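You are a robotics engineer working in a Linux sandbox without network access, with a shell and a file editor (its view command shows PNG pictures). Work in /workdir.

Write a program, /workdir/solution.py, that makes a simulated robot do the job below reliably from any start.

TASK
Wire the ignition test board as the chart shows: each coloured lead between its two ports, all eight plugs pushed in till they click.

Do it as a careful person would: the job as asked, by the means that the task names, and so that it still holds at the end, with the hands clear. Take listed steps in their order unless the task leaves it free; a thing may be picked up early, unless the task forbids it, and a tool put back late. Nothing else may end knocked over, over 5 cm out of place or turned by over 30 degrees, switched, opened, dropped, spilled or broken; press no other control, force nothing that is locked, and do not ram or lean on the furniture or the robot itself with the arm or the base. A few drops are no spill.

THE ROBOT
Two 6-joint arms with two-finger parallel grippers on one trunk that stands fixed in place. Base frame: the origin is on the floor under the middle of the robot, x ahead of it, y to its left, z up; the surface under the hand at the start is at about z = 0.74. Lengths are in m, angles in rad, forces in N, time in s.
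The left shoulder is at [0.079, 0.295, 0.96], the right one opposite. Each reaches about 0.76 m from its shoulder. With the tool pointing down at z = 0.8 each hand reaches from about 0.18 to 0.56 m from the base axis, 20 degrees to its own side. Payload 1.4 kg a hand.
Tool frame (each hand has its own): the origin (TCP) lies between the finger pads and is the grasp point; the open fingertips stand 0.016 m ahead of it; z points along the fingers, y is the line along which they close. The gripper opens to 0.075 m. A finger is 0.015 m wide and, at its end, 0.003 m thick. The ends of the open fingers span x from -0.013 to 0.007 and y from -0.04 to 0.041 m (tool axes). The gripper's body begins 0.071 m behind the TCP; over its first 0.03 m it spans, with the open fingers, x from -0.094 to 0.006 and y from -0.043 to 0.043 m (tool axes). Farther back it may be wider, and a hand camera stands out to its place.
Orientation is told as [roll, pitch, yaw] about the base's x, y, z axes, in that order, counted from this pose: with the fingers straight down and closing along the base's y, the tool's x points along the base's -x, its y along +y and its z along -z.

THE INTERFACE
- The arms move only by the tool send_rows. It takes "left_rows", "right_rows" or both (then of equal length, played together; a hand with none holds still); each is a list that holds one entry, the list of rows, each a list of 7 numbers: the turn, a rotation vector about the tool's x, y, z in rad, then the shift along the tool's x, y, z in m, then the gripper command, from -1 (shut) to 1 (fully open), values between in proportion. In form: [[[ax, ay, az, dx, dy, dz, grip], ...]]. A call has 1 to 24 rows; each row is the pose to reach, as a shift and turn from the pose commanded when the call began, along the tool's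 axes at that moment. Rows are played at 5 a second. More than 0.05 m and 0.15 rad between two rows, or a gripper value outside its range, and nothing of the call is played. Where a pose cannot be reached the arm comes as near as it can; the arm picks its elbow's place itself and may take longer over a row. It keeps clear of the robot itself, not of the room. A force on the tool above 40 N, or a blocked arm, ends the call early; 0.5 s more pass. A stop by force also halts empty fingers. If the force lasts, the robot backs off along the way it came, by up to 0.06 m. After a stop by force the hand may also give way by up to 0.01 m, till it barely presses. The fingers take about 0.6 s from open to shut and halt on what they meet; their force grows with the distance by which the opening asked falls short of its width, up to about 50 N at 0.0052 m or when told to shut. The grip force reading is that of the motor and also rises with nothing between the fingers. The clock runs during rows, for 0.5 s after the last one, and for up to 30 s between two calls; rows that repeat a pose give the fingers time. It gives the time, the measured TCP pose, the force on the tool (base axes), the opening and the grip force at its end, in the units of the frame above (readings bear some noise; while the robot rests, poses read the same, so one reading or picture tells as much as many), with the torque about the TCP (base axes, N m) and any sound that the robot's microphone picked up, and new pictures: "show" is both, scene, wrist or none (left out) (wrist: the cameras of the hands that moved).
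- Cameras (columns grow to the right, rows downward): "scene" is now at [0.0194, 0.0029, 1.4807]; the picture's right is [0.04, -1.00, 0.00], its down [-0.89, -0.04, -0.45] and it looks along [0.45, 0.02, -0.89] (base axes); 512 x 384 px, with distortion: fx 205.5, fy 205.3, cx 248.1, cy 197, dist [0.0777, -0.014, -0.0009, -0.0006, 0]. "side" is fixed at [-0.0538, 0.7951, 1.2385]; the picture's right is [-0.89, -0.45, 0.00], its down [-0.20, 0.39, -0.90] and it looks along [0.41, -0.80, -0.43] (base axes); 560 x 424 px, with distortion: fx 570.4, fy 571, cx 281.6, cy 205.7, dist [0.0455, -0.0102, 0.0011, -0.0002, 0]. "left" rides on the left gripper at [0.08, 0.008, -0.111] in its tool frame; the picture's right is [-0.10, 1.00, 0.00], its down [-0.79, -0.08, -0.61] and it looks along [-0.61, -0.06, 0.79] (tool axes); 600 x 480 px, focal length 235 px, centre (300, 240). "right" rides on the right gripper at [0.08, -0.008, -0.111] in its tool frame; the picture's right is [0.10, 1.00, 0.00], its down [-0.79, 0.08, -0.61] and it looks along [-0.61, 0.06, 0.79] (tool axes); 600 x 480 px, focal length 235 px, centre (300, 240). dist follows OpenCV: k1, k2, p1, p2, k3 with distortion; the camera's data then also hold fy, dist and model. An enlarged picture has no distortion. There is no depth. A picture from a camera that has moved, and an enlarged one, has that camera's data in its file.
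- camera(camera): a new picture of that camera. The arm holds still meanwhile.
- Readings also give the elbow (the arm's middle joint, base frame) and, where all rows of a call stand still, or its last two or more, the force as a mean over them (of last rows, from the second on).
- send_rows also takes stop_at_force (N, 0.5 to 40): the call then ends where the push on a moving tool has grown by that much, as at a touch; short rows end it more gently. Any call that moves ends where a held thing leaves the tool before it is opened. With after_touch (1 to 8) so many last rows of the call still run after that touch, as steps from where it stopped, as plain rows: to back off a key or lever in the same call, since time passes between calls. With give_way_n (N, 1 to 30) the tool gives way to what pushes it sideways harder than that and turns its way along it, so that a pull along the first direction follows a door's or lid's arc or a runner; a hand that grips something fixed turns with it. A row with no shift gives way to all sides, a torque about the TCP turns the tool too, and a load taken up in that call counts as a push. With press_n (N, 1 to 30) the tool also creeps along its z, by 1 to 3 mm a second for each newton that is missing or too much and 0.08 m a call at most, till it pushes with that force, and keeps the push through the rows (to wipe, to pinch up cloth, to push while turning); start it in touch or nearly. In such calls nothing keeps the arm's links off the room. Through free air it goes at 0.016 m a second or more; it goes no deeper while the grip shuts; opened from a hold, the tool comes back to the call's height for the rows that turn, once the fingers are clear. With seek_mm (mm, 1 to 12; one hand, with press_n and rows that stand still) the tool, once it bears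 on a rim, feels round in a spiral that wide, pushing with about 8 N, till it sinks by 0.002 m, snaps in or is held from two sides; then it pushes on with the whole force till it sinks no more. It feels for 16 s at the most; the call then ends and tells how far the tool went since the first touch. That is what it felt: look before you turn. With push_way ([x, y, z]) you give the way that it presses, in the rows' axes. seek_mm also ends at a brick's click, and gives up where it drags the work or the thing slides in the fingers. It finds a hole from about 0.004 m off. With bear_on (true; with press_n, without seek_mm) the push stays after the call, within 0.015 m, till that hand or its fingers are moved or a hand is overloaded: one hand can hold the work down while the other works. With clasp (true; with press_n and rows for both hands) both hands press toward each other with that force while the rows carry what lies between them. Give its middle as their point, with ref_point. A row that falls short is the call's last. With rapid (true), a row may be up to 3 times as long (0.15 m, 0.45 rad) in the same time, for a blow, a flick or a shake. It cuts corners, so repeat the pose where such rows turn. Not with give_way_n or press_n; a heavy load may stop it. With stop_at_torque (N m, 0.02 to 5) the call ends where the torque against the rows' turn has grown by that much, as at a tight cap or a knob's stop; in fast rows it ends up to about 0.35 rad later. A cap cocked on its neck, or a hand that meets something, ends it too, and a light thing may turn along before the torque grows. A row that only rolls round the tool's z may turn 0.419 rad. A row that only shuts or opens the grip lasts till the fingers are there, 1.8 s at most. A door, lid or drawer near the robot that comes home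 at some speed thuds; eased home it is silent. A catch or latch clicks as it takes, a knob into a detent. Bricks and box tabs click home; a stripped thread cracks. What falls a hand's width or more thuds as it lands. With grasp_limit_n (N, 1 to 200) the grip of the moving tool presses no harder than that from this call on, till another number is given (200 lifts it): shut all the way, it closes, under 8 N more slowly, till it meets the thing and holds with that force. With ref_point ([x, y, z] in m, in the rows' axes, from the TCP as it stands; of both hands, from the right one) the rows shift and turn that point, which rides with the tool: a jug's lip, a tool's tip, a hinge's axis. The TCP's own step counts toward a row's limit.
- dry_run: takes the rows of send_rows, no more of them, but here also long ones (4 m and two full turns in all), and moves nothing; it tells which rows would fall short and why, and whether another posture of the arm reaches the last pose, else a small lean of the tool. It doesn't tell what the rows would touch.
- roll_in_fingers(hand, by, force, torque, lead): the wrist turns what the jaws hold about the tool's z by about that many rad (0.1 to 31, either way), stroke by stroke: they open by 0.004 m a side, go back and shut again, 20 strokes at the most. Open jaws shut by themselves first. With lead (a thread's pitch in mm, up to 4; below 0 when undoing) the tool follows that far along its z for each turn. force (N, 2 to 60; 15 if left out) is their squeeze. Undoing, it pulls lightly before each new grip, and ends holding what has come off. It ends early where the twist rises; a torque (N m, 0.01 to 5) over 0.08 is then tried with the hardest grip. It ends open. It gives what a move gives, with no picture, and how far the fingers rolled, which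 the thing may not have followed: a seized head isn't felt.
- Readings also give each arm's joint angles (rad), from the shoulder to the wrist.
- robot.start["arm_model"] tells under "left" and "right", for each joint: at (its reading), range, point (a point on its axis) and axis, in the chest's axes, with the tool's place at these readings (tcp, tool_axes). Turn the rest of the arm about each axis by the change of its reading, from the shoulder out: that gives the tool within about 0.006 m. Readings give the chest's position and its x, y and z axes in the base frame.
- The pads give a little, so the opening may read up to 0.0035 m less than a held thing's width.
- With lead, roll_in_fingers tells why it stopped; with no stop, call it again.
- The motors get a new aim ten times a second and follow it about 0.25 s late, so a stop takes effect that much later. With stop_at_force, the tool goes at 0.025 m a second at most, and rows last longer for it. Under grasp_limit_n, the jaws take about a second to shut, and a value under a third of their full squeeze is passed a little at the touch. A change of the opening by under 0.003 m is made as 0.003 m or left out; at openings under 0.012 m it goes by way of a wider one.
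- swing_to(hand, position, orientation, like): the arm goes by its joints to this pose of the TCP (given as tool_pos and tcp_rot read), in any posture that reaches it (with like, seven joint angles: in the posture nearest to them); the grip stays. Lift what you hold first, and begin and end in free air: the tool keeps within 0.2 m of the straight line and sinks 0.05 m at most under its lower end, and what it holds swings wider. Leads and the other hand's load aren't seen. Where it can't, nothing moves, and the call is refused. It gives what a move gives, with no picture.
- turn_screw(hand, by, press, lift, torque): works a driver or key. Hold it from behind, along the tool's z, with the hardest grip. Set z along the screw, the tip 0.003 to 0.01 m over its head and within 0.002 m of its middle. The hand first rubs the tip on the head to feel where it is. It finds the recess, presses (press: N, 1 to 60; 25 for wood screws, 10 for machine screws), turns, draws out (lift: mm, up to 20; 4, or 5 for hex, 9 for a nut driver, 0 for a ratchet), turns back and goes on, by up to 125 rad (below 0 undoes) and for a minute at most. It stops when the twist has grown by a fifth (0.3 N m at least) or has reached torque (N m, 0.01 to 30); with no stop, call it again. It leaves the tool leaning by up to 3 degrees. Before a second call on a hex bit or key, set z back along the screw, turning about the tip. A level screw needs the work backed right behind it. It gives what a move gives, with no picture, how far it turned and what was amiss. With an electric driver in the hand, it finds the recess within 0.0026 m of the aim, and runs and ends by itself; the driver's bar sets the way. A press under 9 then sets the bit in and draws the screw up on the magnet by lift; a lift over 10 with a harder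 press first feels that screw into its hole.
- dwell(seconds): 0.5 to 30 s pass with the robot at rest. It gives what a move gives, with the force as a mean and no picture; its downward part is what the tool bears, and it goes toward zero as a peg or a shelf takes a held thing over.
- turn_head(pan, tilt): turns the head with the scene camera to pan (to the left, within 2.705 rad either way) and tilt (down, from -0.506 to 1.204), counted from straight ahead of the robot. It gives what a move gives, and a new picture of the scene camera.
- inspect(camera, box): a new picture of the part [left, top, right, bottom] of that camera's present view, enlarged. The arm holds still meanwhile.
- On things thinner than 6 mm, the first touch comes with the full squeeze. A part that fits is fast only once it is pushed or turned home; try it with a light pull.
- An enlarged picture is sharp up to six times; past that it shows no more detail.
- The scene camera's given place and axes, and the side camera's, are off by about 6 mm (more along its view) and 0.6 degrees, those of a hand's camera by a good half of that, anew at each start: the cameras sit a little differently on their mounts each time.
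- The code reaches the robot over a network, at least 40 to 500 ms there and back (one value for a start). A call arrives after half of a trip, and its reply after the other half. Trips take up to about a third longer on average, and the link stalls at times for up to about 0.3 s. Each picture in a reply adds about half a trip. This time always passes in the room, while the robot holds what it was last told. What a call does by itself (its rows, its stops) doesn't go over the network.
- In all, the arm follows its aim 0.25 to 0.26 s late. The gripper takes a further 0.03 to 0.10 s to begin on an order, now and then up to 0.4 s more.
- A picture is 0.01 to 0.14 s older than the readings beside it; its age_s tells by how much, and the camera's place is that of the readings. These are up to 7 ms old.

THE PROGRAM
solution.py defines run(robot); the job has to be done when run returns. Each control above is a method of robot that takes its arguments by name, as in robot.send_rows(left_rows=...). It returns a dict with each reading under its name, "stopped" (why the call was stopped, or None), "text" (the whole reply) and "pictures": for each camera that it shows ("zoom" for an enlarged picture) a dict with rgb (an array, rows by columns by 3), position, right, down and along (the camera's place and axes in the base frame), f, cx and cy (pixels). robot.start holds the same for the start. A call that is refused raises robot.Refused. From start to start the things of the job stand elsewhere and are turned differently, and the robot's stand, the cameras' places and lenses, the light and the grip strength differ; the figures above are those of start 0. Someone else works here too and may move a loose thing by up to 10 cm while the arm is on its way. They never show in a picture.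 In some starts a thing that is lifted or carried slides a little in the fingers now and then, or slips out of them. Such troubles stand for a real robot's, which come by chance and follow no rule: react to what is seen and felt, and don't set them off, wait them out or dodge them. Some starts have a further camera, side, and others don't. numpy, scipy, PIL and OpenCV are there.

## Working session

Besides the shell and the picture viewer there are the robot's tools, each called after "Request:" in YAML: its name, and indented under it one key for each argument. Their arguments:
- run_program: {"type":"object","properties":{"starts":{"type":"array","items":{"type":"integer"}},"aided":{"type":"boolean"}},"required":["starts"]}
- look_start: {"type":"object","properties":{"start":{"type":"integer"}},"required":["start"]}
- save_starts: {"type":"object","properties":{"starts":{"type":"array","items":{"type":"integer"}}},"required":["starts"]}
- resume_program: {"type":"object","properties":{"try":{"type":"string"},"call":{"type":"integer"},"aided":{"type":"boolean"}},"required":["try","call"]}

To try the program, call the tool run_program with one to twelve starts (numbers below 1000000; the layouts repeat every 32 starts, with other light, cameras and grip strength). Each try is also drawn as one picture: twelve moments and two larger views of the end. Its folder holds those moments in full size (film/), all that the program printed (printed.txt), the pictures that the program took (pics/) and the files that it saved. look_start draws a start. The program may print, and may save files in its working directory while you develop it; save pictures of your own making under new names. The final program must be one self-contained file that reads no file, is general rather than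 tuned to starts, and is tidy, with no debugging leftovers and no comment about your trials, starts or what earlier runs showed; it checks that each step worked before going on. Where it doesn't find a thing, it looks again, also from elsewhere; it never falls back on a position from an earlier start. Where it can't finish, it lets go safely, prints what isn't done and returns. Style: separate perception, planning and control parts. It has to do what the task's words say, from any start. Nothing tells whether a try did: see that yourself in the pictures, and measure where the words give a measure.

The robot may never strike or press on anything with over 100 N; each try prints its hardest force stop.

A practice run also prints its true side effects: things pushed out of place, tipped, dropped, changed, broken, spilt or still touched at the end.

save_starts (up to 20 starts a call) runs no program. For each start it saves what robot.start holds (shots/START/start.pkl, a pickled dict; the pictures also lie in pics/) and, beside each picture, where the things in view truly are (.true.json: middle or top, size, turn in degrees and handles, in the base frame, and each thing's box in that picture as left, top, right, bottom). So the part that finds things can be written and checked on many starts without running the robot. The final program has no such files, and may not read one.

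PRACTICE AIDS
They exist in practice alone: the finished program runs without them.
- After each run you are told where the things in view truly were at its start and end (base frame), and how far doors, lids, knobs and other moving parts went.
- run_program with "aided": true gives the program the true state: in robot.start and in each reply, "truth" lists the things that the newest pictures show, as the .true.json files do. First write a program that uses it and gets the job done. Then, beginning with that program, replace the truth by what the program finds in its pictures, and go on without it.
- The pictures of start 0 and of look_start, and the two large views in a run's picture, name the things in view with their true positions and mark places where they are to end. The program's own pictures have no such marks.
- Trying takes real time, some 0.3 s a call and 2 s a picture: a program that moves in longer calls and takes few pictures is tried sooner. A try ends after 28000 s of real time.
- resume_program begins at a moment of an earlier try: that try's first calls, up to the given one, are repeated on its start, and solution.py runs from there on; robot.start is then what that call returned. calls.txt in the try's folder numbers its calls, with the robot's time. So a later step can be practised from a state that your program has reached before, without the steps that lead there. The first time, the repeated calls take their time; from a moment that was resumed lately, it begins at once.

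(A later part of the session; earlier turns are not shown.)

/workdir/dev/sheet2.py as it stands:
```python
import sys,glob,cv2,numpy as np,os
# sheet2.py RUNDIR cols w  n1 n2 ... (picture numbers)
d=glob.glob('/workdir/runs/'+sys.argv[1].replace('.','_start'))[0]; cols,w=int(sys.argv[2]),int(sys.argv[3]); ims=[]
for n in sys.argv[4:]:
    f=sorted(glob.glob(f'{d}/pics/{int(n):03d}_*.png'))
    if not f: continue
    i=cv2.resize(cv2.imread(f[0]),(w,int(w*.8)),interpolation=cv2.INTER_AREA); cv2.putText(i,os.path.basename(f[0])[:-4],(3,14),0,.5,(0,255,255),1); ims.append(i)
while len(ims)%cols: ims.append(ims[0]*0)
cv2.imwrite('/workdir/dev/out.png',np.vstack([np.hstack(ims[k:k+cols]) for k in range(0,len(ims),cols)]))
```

View /workdir/dev/out.png

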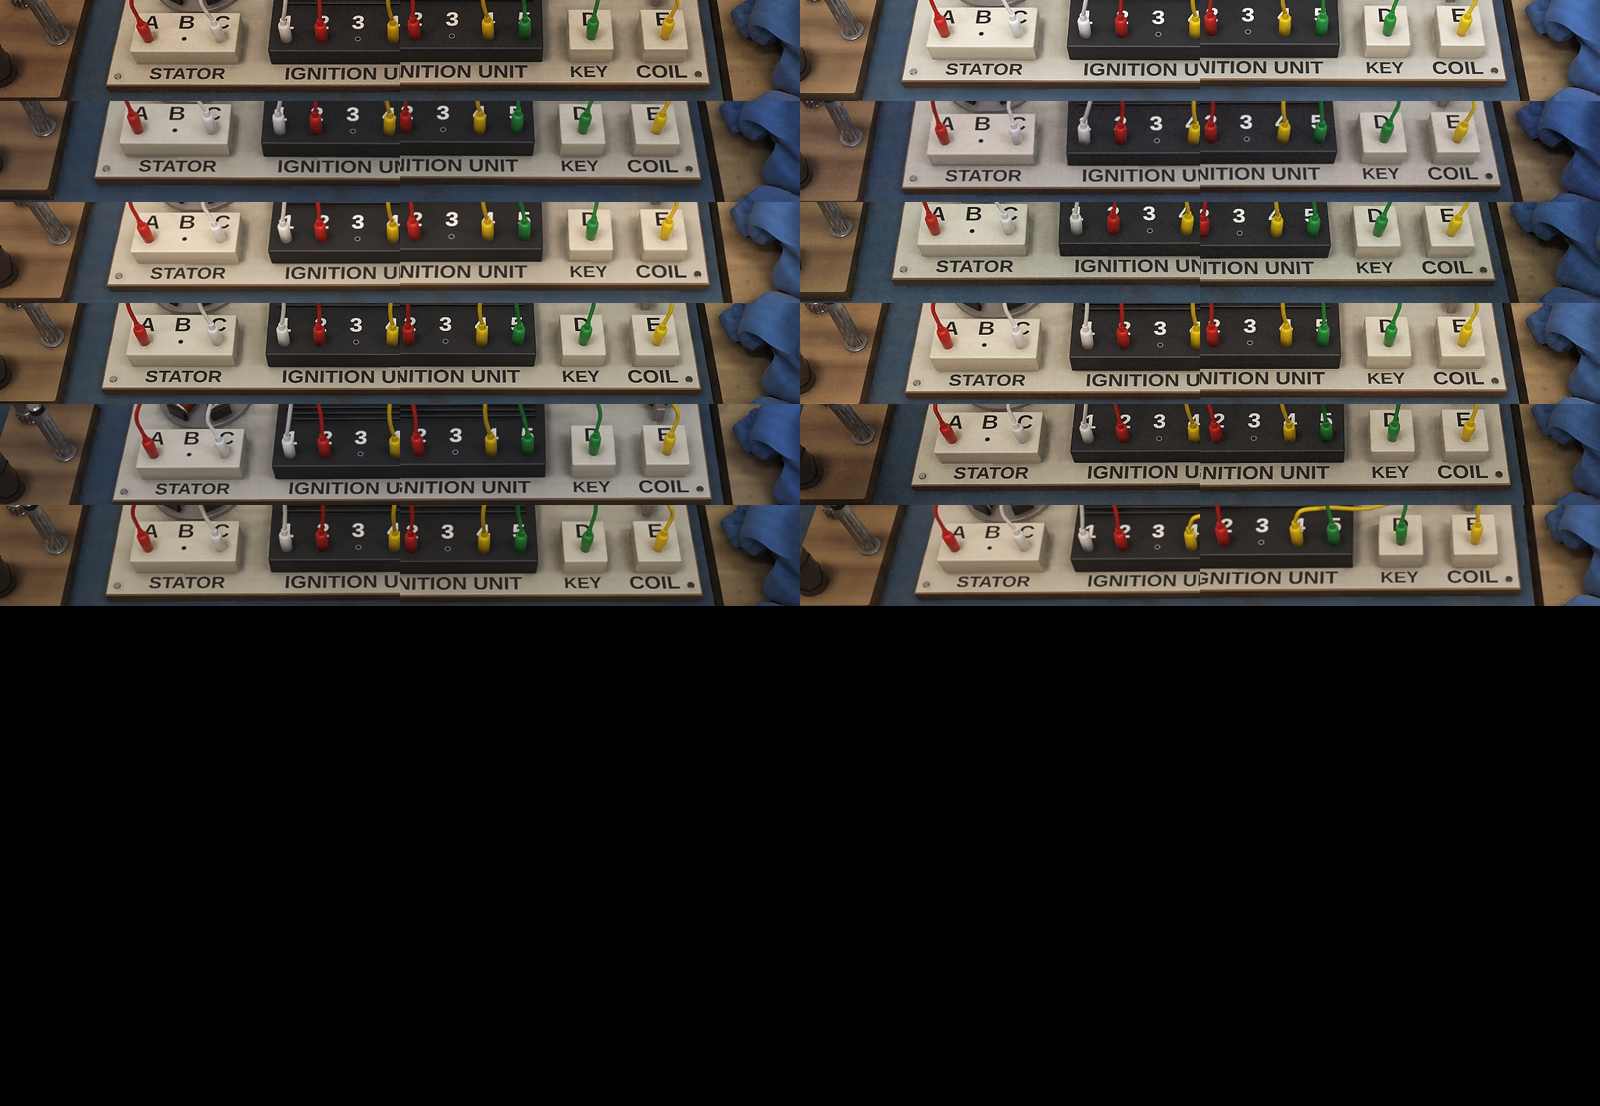

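View /workdir/runs/065_start407/film.png

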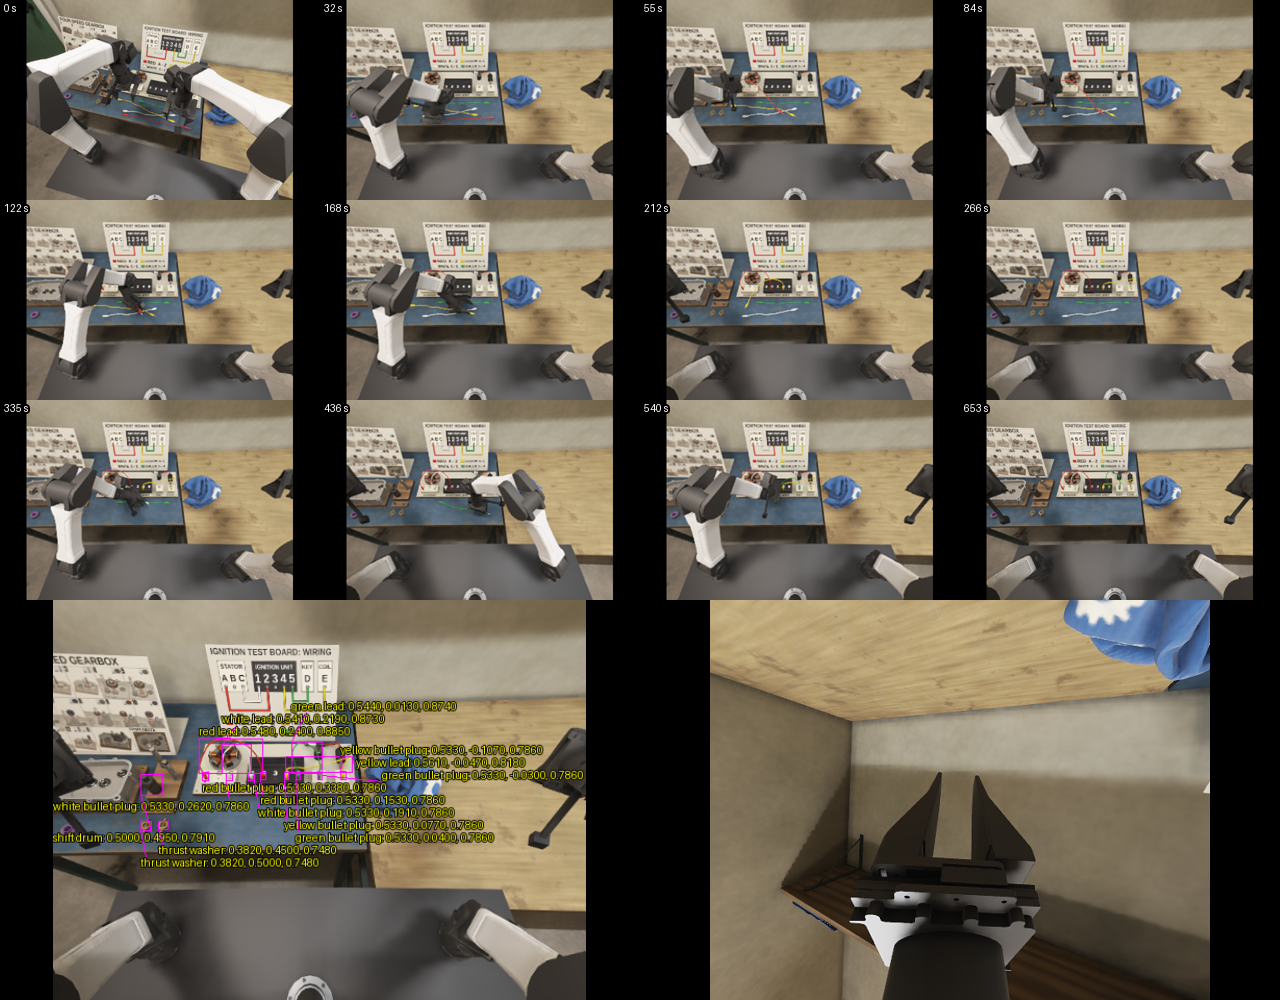

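Request:
run_program:
  starts: [408,409,410,411,412,413,414,415]
  aided: false

```text
start 408: the program ran to its end; ended at 558 s after 387 calls; force stops 0; side effects: none; picture: runs/066_start408/film.png
truly, at the start (base frame, m): red lead middle [0.358, 0.093, 0.742]; red bullet plug middle [0.373, 0.291, 0.746], turned 175.0 degrees; red bullet plug middle [0.344, -0.106, 0.746], turned -4.0 degrees; white lead middle [0.402, 0.133, 0.742]; white bullet plug middle [0.422, 0.29, 0.746], turned 168.0 degrees; white bullet plug middle [0.397, -0.026, 0.746], turned 1.0 degrees; yellow lead middle [0.385, 0.012, 0.744]; yellow bullet plug middle [0.467, 0.192, 0.746], turned 150.0 degrees; yellow bullet plug middle [0.336, -0.18, 0.746], turned -6.0 degrees; green lead middle [0.429, -0.047, 0.742]; green bullet plug middle [0.444, 0.111, 0.746], turned 0.0 degrees; green bullet plug middle [0.415, -0.206, 0.746], turned -3.0 degrees; thrust washer middle [0.382, 0.35, 0.748], turned 90.0 degrees; case dowel middle [0.44, 0.35, 0.754], turned 90.0 degrees; thrust washer middle [0.382, 0.4, 0.748], turned 90.0 degrees; countershaft middle [0.55, 0.345, 0.795], turned 90.0 degrees
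truly, at the end (base frame, m): red lead middle [0.544, 0.139, 0.885]; red bullet plug middle [0.533, 0.238, 0.786], turned -177.0 degrees; red bullet plug middle [0.533, 0.053, 0.786], turned -79.0 degrees; white lead middle [0.542, 0.116, 0.872]; white bullet plug middle [0.533, 0.162, 0.786], turned -158.0 degrees; white bullet plug middle [0.533, 0.091, 0.786], turned -110.0 degrees; yellow lead middle [0.55, -0.108, 0.882]; yellow bullet plug middle [0.533, -0.023, 0.786], turned -56.0 degrees; yellow bullet plug middle [0.533, -0.207, 0.786], turned -21.0 degrees; green lead middle [0.543, -0.085, 0.873]; green bullet plug middle [0.533, -0.061, 0.786], turned -79.0 degrees; green bullet plug middle [0.533, -0.13, 0.786], turned -4.0 degrees; thrust washer middle [0.382, 0.4, 0.748], turned 90.0 degrees; shift drum middle [0.5, 0.395, 0.791], turned 90.0 degrees; case dowel middle [0.44, 0.4, 0.754], turned 90.0 degrees; thrust washer middle [0.382, 0.35, 0.748], turned 90.0 degrees
All eight plugs have clicked into their ports.

start 409: the program ran to its end; ended at 615 s after 457 calls; force stops 0; side effects: none; picture: runs/066_start409/film.png
truly, at the start (base frame, m): red lead middle [0.364, -0.013, 0.742]; red bullet plug middle [0.387, 0.181, 0.746], turned 3.0 degrees; red bullet plug middle [0.339, -0.207, 0.746], turned 178.0 degrees; white lead middle [0.346, -0.041, 0.744]; white bullet plug middle [0.306, 0.112, 0.746], turned 20.0 degrees; white bullet plug middle [0.4, -0.19, 0.746], turned -157.0 degrees; yellow lead middle [0.413, -0.107, 0.742]; yellow bullet plug middle [0.427, 0.091, 0.746], turned 171.0 degrees; yellow bullet plug middle [0.396, -0.305, 0.746], turned 171.0 degrees; green lead middle [0.462,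 -0.09, 0.742]; green bullet plug middle [0.464, 0.069, 0.746], turned 0.0 degrees; green bullet plug middle [0.459, -0.249, 0.746], turned 11.0 degrees; thrust washer middle [0.382, 0.25, 0.748], turned 90.0 degrees; case dowel middle [0.44, 0.25, 0.754], turned 90.0 degrees; blue work t-shirt middle [0.518, -0.507, 0.783], its own corners (two of the hem, then the upper outer ends) [[0.635, -0.541, 0.742], [0.565, -0.4, 0.742], [0.514, -0.429, 0.749], [0.543, -0.549, 0.741]], the middle of its top edge [0.451, -0.403, 0.745], 12% lying open; thrust washer middle [0.382, 0.3, 0.748], turned 90.0 degrees
truly, at the end (base frame, m): red lead middle [0.547, 0.038, 0.884]; red bullet plug middle [0.533, 0.138, 0.786], turned 180.0 degrees; red bullet plug middle [0.533, -0.047, 0.786], turned -90.0 degrees; white lead middle [0.54, 0.015, 0.874]; white bullet plug middle [0.533, 0.062, 0.786], turned 146.0 degrees; white bullet plug middle [0.533, -0.009, 0.786], turned -14.0 degrees; yellow lead middle [0.55, -0.207, 0.883]; yellow bullet plug middle [0.533, -0.123, 0.786], turned -112.0 degrees; yellow bullet plug middle [0.533, -0.307, 0.786], turned 9.0 degrees; green lead middle [0.544, -0.185, 0.873]; green bullet plug middle [0.533, -0.161, 0.786], turned -99.0 degrees; green bullet plug middle [0.533, -0.23, 0.786], turned 18.0 degrees; purple marked gear middle [0.37, 0.51, 0.748], turned 90.0 degrees; blue work t-shirt middle [0.518, -0.507, 0.783], its own corners (two of the hem, then the upper outer ends) [[0.635, -0.541, 0.742], [0.565, -0.4, 0.742], [0.514, -0.429, 0.749], [0.543, -0.549, 0.741]], the middle of its top edge [0.451, -0.403, 0.745], 12% lying open; thrust washer middle [0.382, 0.3, 0.748], turned 90.0 degrees; shift drum middle [0.5, 0.295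, 0.791], turned 90.0 degrees
All eight plugs have clicked into their ports.

start 410: the program ran to its end; ended at 496 s after 400 calls; force stops 0; side effects: none; picture: runs/066_start410/film.png
truly, at the start (base frame, m): red lead middle [0.352, 0.049, 0.742]; red bullet plug middle [0.358, 0.248, 0.746], turned 11.0 degrees; red bullet plug middle [0.346, -0.15, 0.746], turned 177.0 degrees; white lead middle [0.379, 0.042, 0.742]; white bullet plug middle [0.385, 0.201, 0.746], turned 171.0 degrees; white bullet plug middle [0.379, -0.117, 0.746], turned 175.0 degrees; yellow lead middle [0.403, 0.082, 0.742]; yellow bullet plug middle [0.391, 0.281, 0.746], turned -179.0 degrees; yellow bullet plug middle [0.415, -0.117, 0.746], turned -178.0 degrees; green lead middle [0.457, 0.031, 0.742]; green bullet plug middle [0.459, 0.19, 0.746], turned 1.0 degrees; green bullet plug middle [0.457, -0.128, 0.746], turned 11.0 degrees; thrust washer middle [0.382, 0.4, 0.748], turned 90.0 degrees; case dowel middle [0.44, 0.4, 0.754], turned 90.0 degrees; thrust washer middle [0.382, 0.45, 0.748], turned 90.0 degrees; shift drum middle [0.5, 0.445, 0.791], turned 90.0 degrees
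truly, at the end (base frame, m): red lead middle [0.55, 0.189, 0.884]; red bullet plug middle [0.533, 0.288, 0.786], turned 177.0 degrees; red bullet plug middle [0.533, 0.103, 0.786], turned -68.0 degrees; white lead middle [0.542, 0.168, 0.873]; white bullet plug middle [0.533, 0.212, 0.786], turned -159.0 degrees; white bullet plug middle [0.533, 0.141, 0.786], turned -72.0 degrees; yellow lead middle [0.557, -0.054, 0.878]; yellow bullet plug middle [0.533, 0.027, 0.786], turned -101.0 degrees; yellow bullet plug middle [0.533, -0.157, 0.786], turned 0.0 degrees; green lead middle [0.542, -0.044, 0.875]; green bullet plug middle [0.533, -0.011, 0.786], turned -149.0 degrees; green bullet plug middle [0.533, -0.08, 0.786], turned 15.0 degrees; thrust washer middle [0.382, 0.45, 0.748], turned 90.0 degrees; shift drum middle [0.5, 0.445, 0.791], turned 90.0 degrees; thrust washer middle [0.382, 0.4, 0.748], turned 90.0 degrees; case dowel middle [0.44, 0.45, 0.754], turned 90.0 degrees
All eight plugs have clicked into their ports.

start 411: the program ran to its end; ended at 578 s after 406 calls; force stops 0; side effects: none; picture: runs/066_start411/film.png
truly, at the start (base frame, m): red lead middle [0.34, 0.007, 0.742]; red bullet plug middle [0.334, 0.206, 0.746], turned 10.0 degrees; red bullet plug middle [0.346, -0.192, 0.746], turned -179.0 degrees; white lead middle [0.382, 0.003, 0.742]; white bullet plug middle [0.38, 0.162, 0.746], turned 179.0 degrees; white bullet plug middle [0.384, -0.156, 0.746], turned 8.0 degrees; yellow lead middle [0.444, 0.061, 0.742]; yellow bullet plug middle [0.462, 0.26, 0.746], turned 173.0 degrees; yellow bullet plug middle [0.427, -0.137, 0.746], turned 155.0 degrees; green lead middle [0.457, -0.045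, 0.742]; green bullet plug middle [0.461, 0.114, 0.746], turned 0.0 degrees; green bullet plug middle [0.454, -0.204, 0.746], turned 11.0 degrees; purple marked gear middle [0.37, 0.61, 0.748], turned 90.0 degrees; thrust washer middle [0.382, 0.4, 0.748], turned 90.0 degrees; case dowel middle [0.44, 0.4, 0.754], turned 90.0 degrees; shift drum middle [0.5, 0.395, 0.791], turned 90.0 degrees
truly, at the end (base frame, m): red lead middle [0.546, 0.138, 0.885]; red bullet plug middle [0.533, 0.238, 0.786], turned 172.0 degrees; red bullet plug middle [0.533, 0.053, 0.786], turned -80.0 degrees; white lead middle [0.544, 0.116, 0.872]; white bullet plug middle [0.533, 0.162, 0.786], turned 176.0 degrees; white bullet plug middle [0.533, 0.091, 0.786], turned -79.0 degrees; yellow lead middle [0.549, -0.106, 0.883]; yellow bullet plug middle [0.533, -0.023, 0.786], turned -99.0 degrees; yellow bullet plug middle [0.533, -0.207, 0.786], turned 18.0 degrees; green lead middle [0.543, -0.086, 0.874]; green bullet plug middle [0.533, -0.061, 0.786], turned -111.0 degrees; green bullet plug middle [0.533, -0.13, 0.786], turned 18.0 degrees; shift drum middle [0.5, 0.395, 0.791], turned 90.0 degrees; thrust washer middle [0.382, 0.4, 0.748], turned 90.0 degrees; case dowel middle [0.44, 0.4, 0.754], turned 90.0 degrees; thrust washer middle [0.382, 0.35, 0.748], turned 90.0 degrees
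All eight plugs have clicked into their ports.

start 412: the program ran to its end; ended at 547 s after 369 calls; force stops 0; side effects: none; picture: runs/066_start412/film.png
truly, at the start (base frame, m): red lead middle [0.304, 0.024, 0.742]; red bullet plug middle [0.302, 0.223, 0.746], turned 9.0 degrees; red bullet plug middle [0.305, -0.175, 0.746], turned 180.0 degrees; white lead middle [0.337, 0.099, 0.742]; white bullet plug middle [0.333, 0.257, 0.746], turned 180.0 degrees; white bullet plug middle [0.34, -0.061, 0.746], turned 9.0 degrees; yellow lead middle [0.373, 0.075, 0.742]; yellow bullet plug middle [0.383, 0.274, 0.746], turned 175.0 degrees; yellow bullet plug middle [0.364, -0.124, 0.746], turned 175.0 degrees; green lead middle [0.395, 0.035, 0.742]; green bullet plug middle [0.423, 0.19, 0.746], turned 160.0 degrees; green bullet plug middle [0.393, -0.123, 0.746], turned 4.0 degrees; case dowel middle [0.39, 0.4, 0.754], turned 90.0 degrees; thrust washer middle [0.332, 0.4, 0.748], turned 90.0 degrees; countershaft middle [0.5, 0.395, 0.795], turned 90.0 degrees; shift drum middle [0.45, 0.445, 0.791], turned 90.0 degrees
truly, at the end (base frame, m): red lead middle [0.487, 0.195, 0.887]; red bullet plug middle [0.483, 0.288, 0.786], turned -176.0 degrees; red bullet plug middle [0.483, 0.103, 0.786], turned -42.0 degrees; white lead middle [0.491, 0.168, 0.873]; white bullet plug middle [0.483, 0.212, 0.786], turned -175.0 degrees; white bullet plug middle [0.483, 0.141, 0.786], turned -65.0 degrees; yellow lead middle [0.494, -0.057, 0.884]; yellow bullet plug middle [0.483, 0.027, 0.786], turned -69.0 degrees; yellow bullet plug middle [0.483, -0.157, 0.786], turned 3.0 degrees; green lead middle [0.492, -0.047, 0.875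]; green bullet plug middle [0.483, -0.011, 0.786], turned 173.0 degrees; green bullet plug middle [0.483, -0.08, 0.786], turned 15.0 degrees; shift drum middle [0.45, 0.445, 0.791], turned 90.0 degrees; case dowel middle [0.39, 0.45, 0.754], turned 90.0 degrees; thrust washer middle [0.332, 0.45, 0.748], turned 90.0 degrees; case dowel middle [0.39, 0.4, 0.754], turned 90.0 degrees
All eight plugs have clicked into their ports.

start 413: the program ran to its end; ended at 507 s after 370 calls; force stops 0; side effects: none; picture: runs/066_start413/film.png
truly, at the start (base frame, m): red lead middle [0.347, 0.073, 0.742]; red bullet plug middle [0.345, 0.272, 0.746], turned 9.0 degrees; red bullet plug middle [0.348, -0.126, 0.746], turned 180.0 degrees; white lead middle [0.386, 0.055, 0.742]; white bullet plug middle [0.387, 0.214, 0.746], turned 178.0 degrees; white bullet plug middle [0.385, -0.104, 0.746], turned 7.0 degrees; yellow lead middle [0.427, 0.041, 0.742]; yellow bullet plug middle [0.429, 0.24, 0.746], turned 177.0 degrees; yellow bullet plug middle [0.425, -0.158, 0.746], turned 160.0 degrees; green lead middle [0.464, 0.02, 0.742]; green bullet plug middle [0.463, 0.18, 0.746], turned 2.0 degrees; green bullet plug middle [0.466, -0.138, 0.746], turned 12.0 degrees; thrust washer middle [0.382, 0.4, 0.748], turned 90.0 degrees; case dowel middle [0.44, 0.4, 0.754], turned 90.0 degrees; countershaft middle [0.55, 0.395, 0.795], turned 90.0 degrees; thrust washer middle [0.382, 0.45, 0.748], turned 90.0 degrees
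truly, at the end (base frame, m): red lead middle [0.548, 0.191, 0.885]; red bullet plug middle [0.533, 0.288, 0.786], turned -179.0 degrees; red bullet plug middle [0.533, 0.103, 0.786], turned -64.0 degrees; white lead middle [0.543, 0.166, 0.873]; white bullet plug middle [0.533, 0.212, 0.786], turned 175.0 degrees; white bullet plug middle [0.533, 0.141, 0.786], turned -30.0 degrees; yellow lead middle [0.549, -0.057, 0.882]; yellow bullet plug middle [0.533, 0.027, 0.786], turned -88.0 degrees; yellow bullet plug middle [0.533, -0.157, 0.786], turned 2.0 degrees; green lead middle [0.541, -0.035, 0.874]; green bullet plug middle [0.533, -0.011, 0.786], turned -117.0 degrees; green bullet plug middle [0.533, -0.08, 0.786], turned 33.0 degrees; shift drum middle [0.5, 0.445, 0.791], turned 90.0 degrees; thrust washer middle [0.382, 0.45, 0.748], turned 90.0 degrees; thrust washer middle [0.382, 0.4, 0.748], turned 90.0 degrees; case dowel middle [0.44, 0.4, 0.754], turned 90.0 degrees
All eight plugs have clicked into their ports.

start 414: the program ran to its end; ended at 538 s after 369 calls; force stops 0; side effects: none; picture: runs/066_start414/film.png
truly, at the start (base frame, m): red lead middle [0.35, 0.12, 0.742]; red bullet plug middle [0.364, 0.318, 0.746], turned 4.0 degrees; red bullet plug middle [0.336, -0.079, 0.746], turned 175.0 degrees; white lead middle [0.44, 0.177, 0.742]; white bullet plug middle [0.441, 0.336, 0.746], turned 178.0 degrees; white bullet plug middle [0.441, 0.018, 0.746], turned 6.0 degrees; yellow lead middle [0.415, 0.06, 0.742]; yellow bullet plug middle [0.42, 0.259, 0.746], turned 176.0 degrees; yellow bullet plug middle [0.411, -0.139, 0.746], turned 157.0 degrees; green lead middle [0.462, 0.056, 0.742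]; green bullet plug middle [0.464, 0.215, 0.746], turned 0.0 degrees; green bullet plug middle [0.46, -0.103, 0.746], turned 11.0 degrees; thrust washer middle [0.382, 0.4, 0.748], turned 90.0 degrees; case dowel middle [0.44, 0.4, 0.754], turned 90.0 degrees; thrust washer middle [0.382, 0.45, 0.748], turned 90.0 degrees; countershaft middle [0.55, 0.395, 0.795], turned 90.0 degrees
truly, at the end (base frame, m): red lead middle [0.544, 0.19, 0.885]; red bullet plug middle [0.533, 0.288, 0.786], turned 178.0 degrees; red bullet plug middle [0.533, 0.103, 0.786], turned -68.0 degrees; white lead middle [0.543, 0.165, 0.872]; white bullet plug middle [0.533, 0.212, 0.786], turned 174.0 degrees; white bullet plug middle [0.533, 0.141, 0.786], turned -53.0 degrees; yellow lead middle [0.546, -0.056, 0.883]; yellow bullet plug middle [0.533, 0.027, 0.786], turned -99.0 degrees; yellow bullet plug middle [0.533, -0.157, 0.786], turned 0.0 degrees; green lead middle [0.543, -0.037, 0.874]; green bullet plug middle [0.533, -0.011, 0.786], turned -101.0 degrees; green bullet plug middle [0.533, -0.08, 0.786], turned -7.0 degrees; shift drum middle [0.5, 0.445, 0.791], turned 90.0 degrees; thrust washer middle [0.382, 0.45, 0.748], turned 90.0 degrees; case dowel middle [0.44, 0.45, 0.754], turned 90.0 degrees; thrust washer middle [0.382, 0.4, 0.748], turned 90.0 degrees
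All eight plugs have clicked into their ports.

start 415: the program ran to its end; ended at 670 s after 417 calls; force stops 0; side effects: none; picture: runs/066_start415/film.png
truly, at the start (base frame, m): red lead middle [0.283, 0.029, 0.742]; red bullet plug middle [0.291, 0.228, 0.746], turned 6.0 degrees; red bullet plug middle [0.274, -0.169, 0.746], turned 177.0 degrees; white lead middle [0.321, -0.005, 0.742]; white bullet plug middle [0.32, 0.153, 0.746], turned 179.0 degrees; white bullet plug middle [0.322, -0.165, 0.746], turned 8.0 degrees; yellow lead middle [0.379, 0.089, 0.742]; yellow bullet plug middle [0.408, 0.286, 0.746], turned 170.0 degrees; yellow bullet plug middle [0.352, -0.108, 0.746], turned 152.0 degrees; green lead middle [0.406, 0.035, 0.742]; green bullet plug middle [0.406, 0.194, 0.746], turned 1.0 degrees; green bullet plug middle [0.406, -0.124, 0.746], turned 12.0 degrees; case dowel middle [0.39, 0.4, 0.754], turned 90.0 degrees; thrust washer middle [0.332, 0.4, 0.748], turned 90.0 degrees; countershaft middle [0.5, 0.395, 0.795], turned 90.0 degrees; shift drum middle [0.45, 0.445, 0.791], turned 90.0 degrees
truly, at the end (base frame, m): red lead middle [0.491, 0.187, 0.885]; red bullet plug middle [0.483, 0.288, 0.786], turned -177.0 degrees; red bullet plug middle [0.483, 0.103, 0.786], turned -132.0 degrees; white lead middle [0.489, 0.171, 0.874]; white bullet plug middle [0.483, 0.141, 0.786], turned -37.0 degrees; yellow lead middle [0.498, -0.055, 0.882]; yellow bullet plug middle [0.483, 0.027, 0.786], turned -69.0 degrees; yellow bullet plug middle [0.483, -0.157, 0.786], turned 3.0 degrees; green lead middle [0.491, -0.04, 0.875]; green bullet plug middle [0.483, -0.011, 0.786], turned -153.0 degrees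; green bullet plug middle [0.483, -0.08, 0.786], turned 30.0 degrees; shift drum middle [0.45, 0.445, 0.791], turned 90.0 degrees; case dowel middle [0.39, 0.45, 0.754], turned 90.0 degrees; thrust washer middle [0.332, 0.45, 0.748], turned 90.0 degrees; case dowel middle [0.39, 0.4, 0.754], turned 90.0 degrees; countershaft middle [0.5, 0.395, 0.795], turned 90.0 degrees
All eight plugs have clicked into their ports.
```

```bash
cd /workdir && cat dev/segs.py | head -40; for r in 064.385 065.402 065.403 065.406 065.396; do echo == $r; python3 dev/segs.py $r; done; grep -n "lost sight\|out of reach\|sits badly" solution.py
```

```text
import glob,json,sys
for a in sys.argv[1:]:
    fs=sorted(glob.glob('/workdir/runs/'+a.replace('.','_start')+'/pics/*.json'),key=lambda p:int(p.split('/')[-1].split('_')[0]))
    seg=[];out=[]
    for f in fs:
        j=json.load(open(f)); n=f.split('/')[-1][:-5]
        if j['position'][2]>1.3:
            if seg: out.append(seg); seg=[]
        else: seg.append((n,j['position']))
    print(a)
    for g in out: print('  ',g[0][0],g[-1][0],len(g),[round(v,2) for v in g[0][1]],[round(v,2) for v in g[-1][1]])
== 064.385
064.385
   000_left 000_left 1 [0.27, 0.2, 1.07] [0.27, 0.2, 1.07]
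   000_right 010_zoom 5 [0.22, -0.16, 1.11] [0.22, -0.51, 1.03]
   019_left 057_left 17 [0.39, 0.15, 0.95] [0.39, 0.17, 0.8]
   066_left 077_zoom 7 [0.36, 0.05, 0.95] [0.34, 0.0, 0.89]
   084_right 153_right 35 [0.35, -0.06, 0.93] [0.4, 0.02, 0.79]
   162_right 276_right 62 [0.43, -0.23, 0.95] [0.39, -0.22, 0.8]
   285_right 298_right 7 [0.37, 0.09, 0.94] [0.33, 0.13, 0.91]
   307_right 344_right 19 [0.38, 0.05, 0.96] [0.39, -0.06, 0.8]
   351_left 380_left 15 [0.35, 0.25, 0.95] [0.39, 0.25, 0.79]
   387_left 442_left 31 [0.36, 0.02, 0.95] [0.4, 0.09, 0.77]
   450_right 559_right 62 [0.43, -0.1, 0.95] [0.38, -0.14, 0.78]
   567_right 579_right 7 [0.33, -0.01, 0.9] [0.3, 0.11, 0.89]
   589_right 647_right 33 [0.35, 0.06, 0.95] [0.39, -0.1, 0.79]
== 065.402
065.402
   000_left 000_left 1 [0.21, 0.18, 1.11] [0.21, 0.18, 1.11]
   000_right 009_zoom 5 [0.22, -0.15, 1.13] [0.21, -0.51, 1.03]
   018_left 061_left 19 [0.35, 0.17, 0.95] [0.34, 0.16, 0.8]
   070_left 073_zoom 3 [0.31, 0.0, 0.94] [0.28, 0.0, 0.91]
   080_right 121_right 20 [0.28, -0.0, 0.94] [0.35, 0.04, 0.8]
   129_left 161_left 16 [0.31, 0.21, 0.96] [0.34, 0.24, 0.8]
   169_left 200_left 16 [0.31, 0.03, 0.95] [0.34, 0.08, 0.78]
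   208_right 242_right 17 [0.38, -0.21, 0.95] [0.33, -0.13, 0.78]
   249_right 281_right 17 [0.29, 0.06, 0.92] [0.34, -0.09, 0.8]
   290_right 328_right 19 [0.37, -0.13, 0.95] [0.33, -0.21, 0.8]
   336_right 369_right 18 [0.31, 0.14, 0.88] [0.34, -0.05, 0.79]
== 065.403
065.403
   000_left 000_left 1 [0.22, 0.14, 1.07] [0.22, 0.14, 1.07]
   000_right 010_zoom 5 [0.18, -0.09, 1.11] [0.22, -0.51, 1.03]
   019_left 055_left 16 [0.36, 0.29, 0.95] [0.39, 0.18, 0.79]
   064_left 067_zoom 3 [0.35, 0.05, 0.94] [0.34, 0.02, 0.91]
   074_right 140_right 33 [0.34, -0.05, 0.93] [0.41, 0.03, 0.79]
   148_right 178_right 15 [0.44, -0.16, 0.95] [0.39, -0.14, 0.79]
   186_right 217_right 16 [0.35, 0.02, 0.92] [0.4, -0.1, 0.78]
   225_left 254_left 15 [0.37, 0.2, 0.95] [0.39, 0.25, 0.79]
   262_left 296_left 17 [0.36, 0.03, 0.94] [0.4, 0.1, 0.77]
   305_right 343_right 21 [0.43, -0.18, 0.95] [0.39, -0.21, 0.79]
   351_left 366_left 8 [0.39, 0.13, 0.92] [0.39, 0.18, 0.88]
   374_right 414_right 21 [0.38, 0.08, 0.95] [0.39, -0.06, 0.79]
== 065.406
065.406
   000_left 000_left 1 [0.22, 0.16, 1.11] [0.22, 0.16, 1.11]
   000_right 010_zoom 5 [0.22, -0.15, 1.13] [0.22, -0.51, 1.03]
   019_left 055_left 16 [0.34, 0.21, 0.95] [0.33, 0.17, 0.81]
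   064_left 065_zoom 2 [0.3, 0.05, 0.93] [0.3, 0.05, 0.93]
   072_right 108_right 17 [0.39, -0.05, 0.94] [0.35, 0.02, 0.78]
   116_right 154_right 19 [0.38, -0.14, 0.95] [0.34, -0.14, 0.78]
   163_right 205_right 21 [0.3, 0.05, 0.92] [0.34, -0.1, 0.79]
   213_left 247_left 17 [0.3, 0.29, 0.95] [0.33, 0.24, 0.81]
   254_left 290_left 18 [0.31, -0.02, 0.93] [0.29, -0.08, 0.92]
   299_left 327_left 15 [0.3, -0.02, 0.96] [0.34, 0.08, 0.8]
   336_right 383_right 24 [0.39, -0.18, 0.95] [0.34, -0.22, 0.79]
   390_right 402_right 7 [0.34, 0.11, 0.93] [0.25, 0.1, 0.9]
   411_right 441_right 16 [0.29, 0.03, 0.95] [0.34, -0.06, 0.79]
== 065.396
065.396
   000_left 000_left 1 [0.27, 0.2, 1.07] [0.27, 0.2, 1.07]
   000_right 010_zoom 5 [0.19, -0.05, 1.07] [0.22, -0.51, 1.03]
   019_left 051_left 15 [0.31, 0.25, 0.95] [0.38, 0.21, 0.8]
   060_left 101_left 18 [0.34, 0.04, 0.95] [0.38, 0.14, 0.81]
   110_right 140_right 15 [0.44, -0.14, 0.95] [0.39, -0.11, 0.78]
   149_left 162_left 7 [0.36, 0.09, 0.92] [0.36, 0.21, 0.88]
   171_right 207_right 18 [0.34, 0.11, 0.93] [0.39, -0.04, 0.79]
   217_left 251_left 17 [0.37, 0.33, 0.95] [0.38, 0.29, 0.8]
   258_left 291_left 17 [0.35, 0.05, 0.95] [0.38, 0.13, 0.79]
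   300_right 360_right 34 [0.43, -0.15, 0.96] [0.39, -0.16, 0.79]
   368_left 393_left 12 [0.37, 0.13, 0.92] [0.34, 0.16, 0.91]
   402_right 432_right 16 [0.36, 0.11, 0.95] [0.39, -0.01, 0.8]
995:    platform and the wrist's motor from the board in this true pose; below zero if it is out of reach."""
1353:            fell_short = "out of reach" in reply["text"]
1552:            raise Setback("the %s plug lies out of reach" % self.move.colour)
1623:                raise Setback("lost sight of the %s plug" % self.move.colour)
1729:            raise Setback("port %s is out of reach" % self.move.port)
1746:                raise Setback("the plug sits badly in the hand")
```

```bash
cd /workdir && python3 - <<'E'
import glob,os
from PIL import Image
ims=[]
for s in range(408,416):
    fs=sorted(glob.glob(f'runs/066_start{s}/pics/*zoom*.png'))
    row=[Image.open(f).convert('RGB').crop((0,0,512,130)) for f in fs[-2:]]
    ims.append(row)
w=400
h=int(130*w/512)
sheet=Image.new('RGB',(w*4,h*4+330))
for i,row in enumerate(ims):
    for j,im in enumerate(row):
        sheet.paste(im.resize((w,h)),((i%2*2+j)*w,(i//2)*h))
for k,(r,s) in enumerate((('065',405),('066',415),('066',414))):
    fs=sorted(glob.glob(f'runs/{r}_start{s}/pics/*zoom*.png'))
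    im=Image.open(fs[-2]).convert('RGB').crop((150,0,410,110)).resize((520,220),Image.LANCZOS)
    sheet.paste(im,(k*530,h*4+20))
sheet.crop((0,0,1600,h*4+250)).save('dev/out2.png')
E
python3 dev/sheet2.py 065.406 5 300 64 65 254 270 278 282 286 290 293 299 >/dev/null; sed -n 1600,1630p solution.py; sed -n 1715,1790p solution.py
```

```text
    def step_in(self, standoff):
        """Move the open fingers to this distance over the plug, and look at it again.

        The hand turns only while it is well off the table.  Gives how far the wrist has since
        given way, which it does where the hand bears on something.
        """
        arm, (_, held, side), plug = self.arm, self.move.grasp, self.move.plug
        aloft = standoff > 0.02
        arm.opening = 0.04 if aloft else self.opening
        if aloft and arm.wrist_turn(self.over_plug(0)) > 0.025:
            arm.nudge_to(self.over_plug(0), RUN_UP * side, standoff * side)
            self.free_wrist = arm.angles[3:]
        else:
            arm.nudge_by(apply(self.over_plug(standoff), held.grip) - apply(arm.tool, held.grip), held.grip,
                         RUN_UP * side if standoff > 0 else NO_RUN_UP)
        if self.standing:
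            self.locate()
        else:
            view = arm.zoom_on(plug_surroundings(plug, 0.006))
            plug = (measure_plug(view, self.move.colour, plug, (0.0015, 0.002), 0.15)
                    or measure_plug(view, self.move.colour, plug, (0.006, 0.008), 0.4))
            if plug is None:
                self.planner.empty_places.append(self.first_seen)
                raise Setback("lost sight of the %s plug" % self.move.colour)
            self.move = self.move._replace(plug=plug)
        given = np.inf if arm.leaning else np.abs(arm.angles[3:] - self.free_wrist).max()
        if standoff > 0 and given < TOUCHING:
            arm.learn()
        return given

    def miss(self, plug):

    def locate(self, rough=False):
        """Find the hand's place by the board, if need be from a little higher and, in free air, farther back."""
        for _ in range(3):
            if self.arm.locate(self.board, rough) or self.clicked:
                return
            self.arm.withdraw([0.012 * UP + (0.025 * self.side if rough else 0)])
        raise Setback("the %s hand's camera does not recognise the board" % self.arm.hand)

    def carry(self):
        """Stand the plug upright and bring it over its port from the front, in a posture fit for pushing."""
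        arm, held = self.arm, self.held
        stands = plan_stands(arm.chain, self.board, self.move.port, held)
        if not stands:
            raise Setback("port %s is out of reach" % self.move.port)
        sunk = upright(self.hole - DETENT_DEPTH * UP)
        arm.prepare_for(pose_for(held, sunk, stands[0].side))
        self.side = next((stand.side for force in (24, 18) for stand in stands[:5]
                          if arm.could_press(pose_for(held, sunk, stand.side), -force * UP, held.face)), stands[0].side)
        trailing = self.anchor if len(self.ports) == 2 else None
        arm.travel([self.planner.approach(self.move, held, self.side, trailing),
                    pose_for(held, upright(self.hole + 0.03 * UP), self.side)], 0.03)
        self.check_grip()
        self.locate(True)
        self.check_hold()

    def line_up(self, target):
        """Bring the upright pin to just over the target."""
        arm = self.arm
        for attempt in range(10):
            if not self.fit_to_seat():
                raise Setback("the plug sits badly in the hand")
            plug = self.plug
            miss, height = np.linalg.norm((plug.tip - target)[:2]), plug.tip[2] - target[2]
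            tilt = np.linalg.norm(plug.axis[:2])
            if miss < 0.0009 + 0.00008 * attempt and height < 0.007 and tilt < 0.04:
                if self.check_hold() < 0.001:
                    return
                continue
            if tilt > (0.02 if height > 0.012 else 0.04):
                arm.nudge_to(pose_for(self.held, upright(target + 0.007 * UP), self.side), RUN_UP * UP)
            else:
                aim = target + (0.006 if height > 0.012 else 0.0035) * UP
                arm.nudge_by(aim - plug.tip, self.held.tip, RUN_UP * UP)
            self.check_grip()
            self.locate()
            if self.plug.tip[2] > target[2] + 0.0008:
                arm.learn()

    def push(self, force, depth, rows, rock=0.0):
        """Push straight down on the plug, whose pin should come to this depth, and see where it got to.

        Rocking it by a small angle frees a pin that has jammed aslant.
        Where the robot's own body is in the way of the command, the push slants away from it.
        """
        arm = self.arm
        rest = shifted(arm.tool, (self.hole[2] - depth - self.plug.tip[2]) * UP)
        pushes = [-force * share * (UP + slant * self.side)
                  for share, slant in ((1, 0), (1, 0.12), (0.85, 0.15), (0.7, 0.15))]
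        if force > LIGHT_PUSH:
            pushes[0] = next((push for push in pushes[:-1] if arm.could_press(rest, push, self.held.face, rock)),
                             pushes[-1])
        arm.press(rest, pushes[0], self.held.face, rows, rock)
        self.check_grip()
        self.locate()
        if not self.clicked:
            self.check_hold()

    def enter(self):
        """Set the tip on the hole and push lightly; where it stays on the rim, try along the line of sight."""
        arm = self.arm
        for short in np.array([0.8, 2.2, -0.8, 0.8, 3.4, -2.2]) * MM:
            target = self.hole + short * self.side
            self.line_up(target)
            for run_up in (RUN_UP * UP, NO_RUN_UP):
                arm.nudge_by(target - 0.003 * UP - self.plug.tip, self.held.tip, run_up)
```

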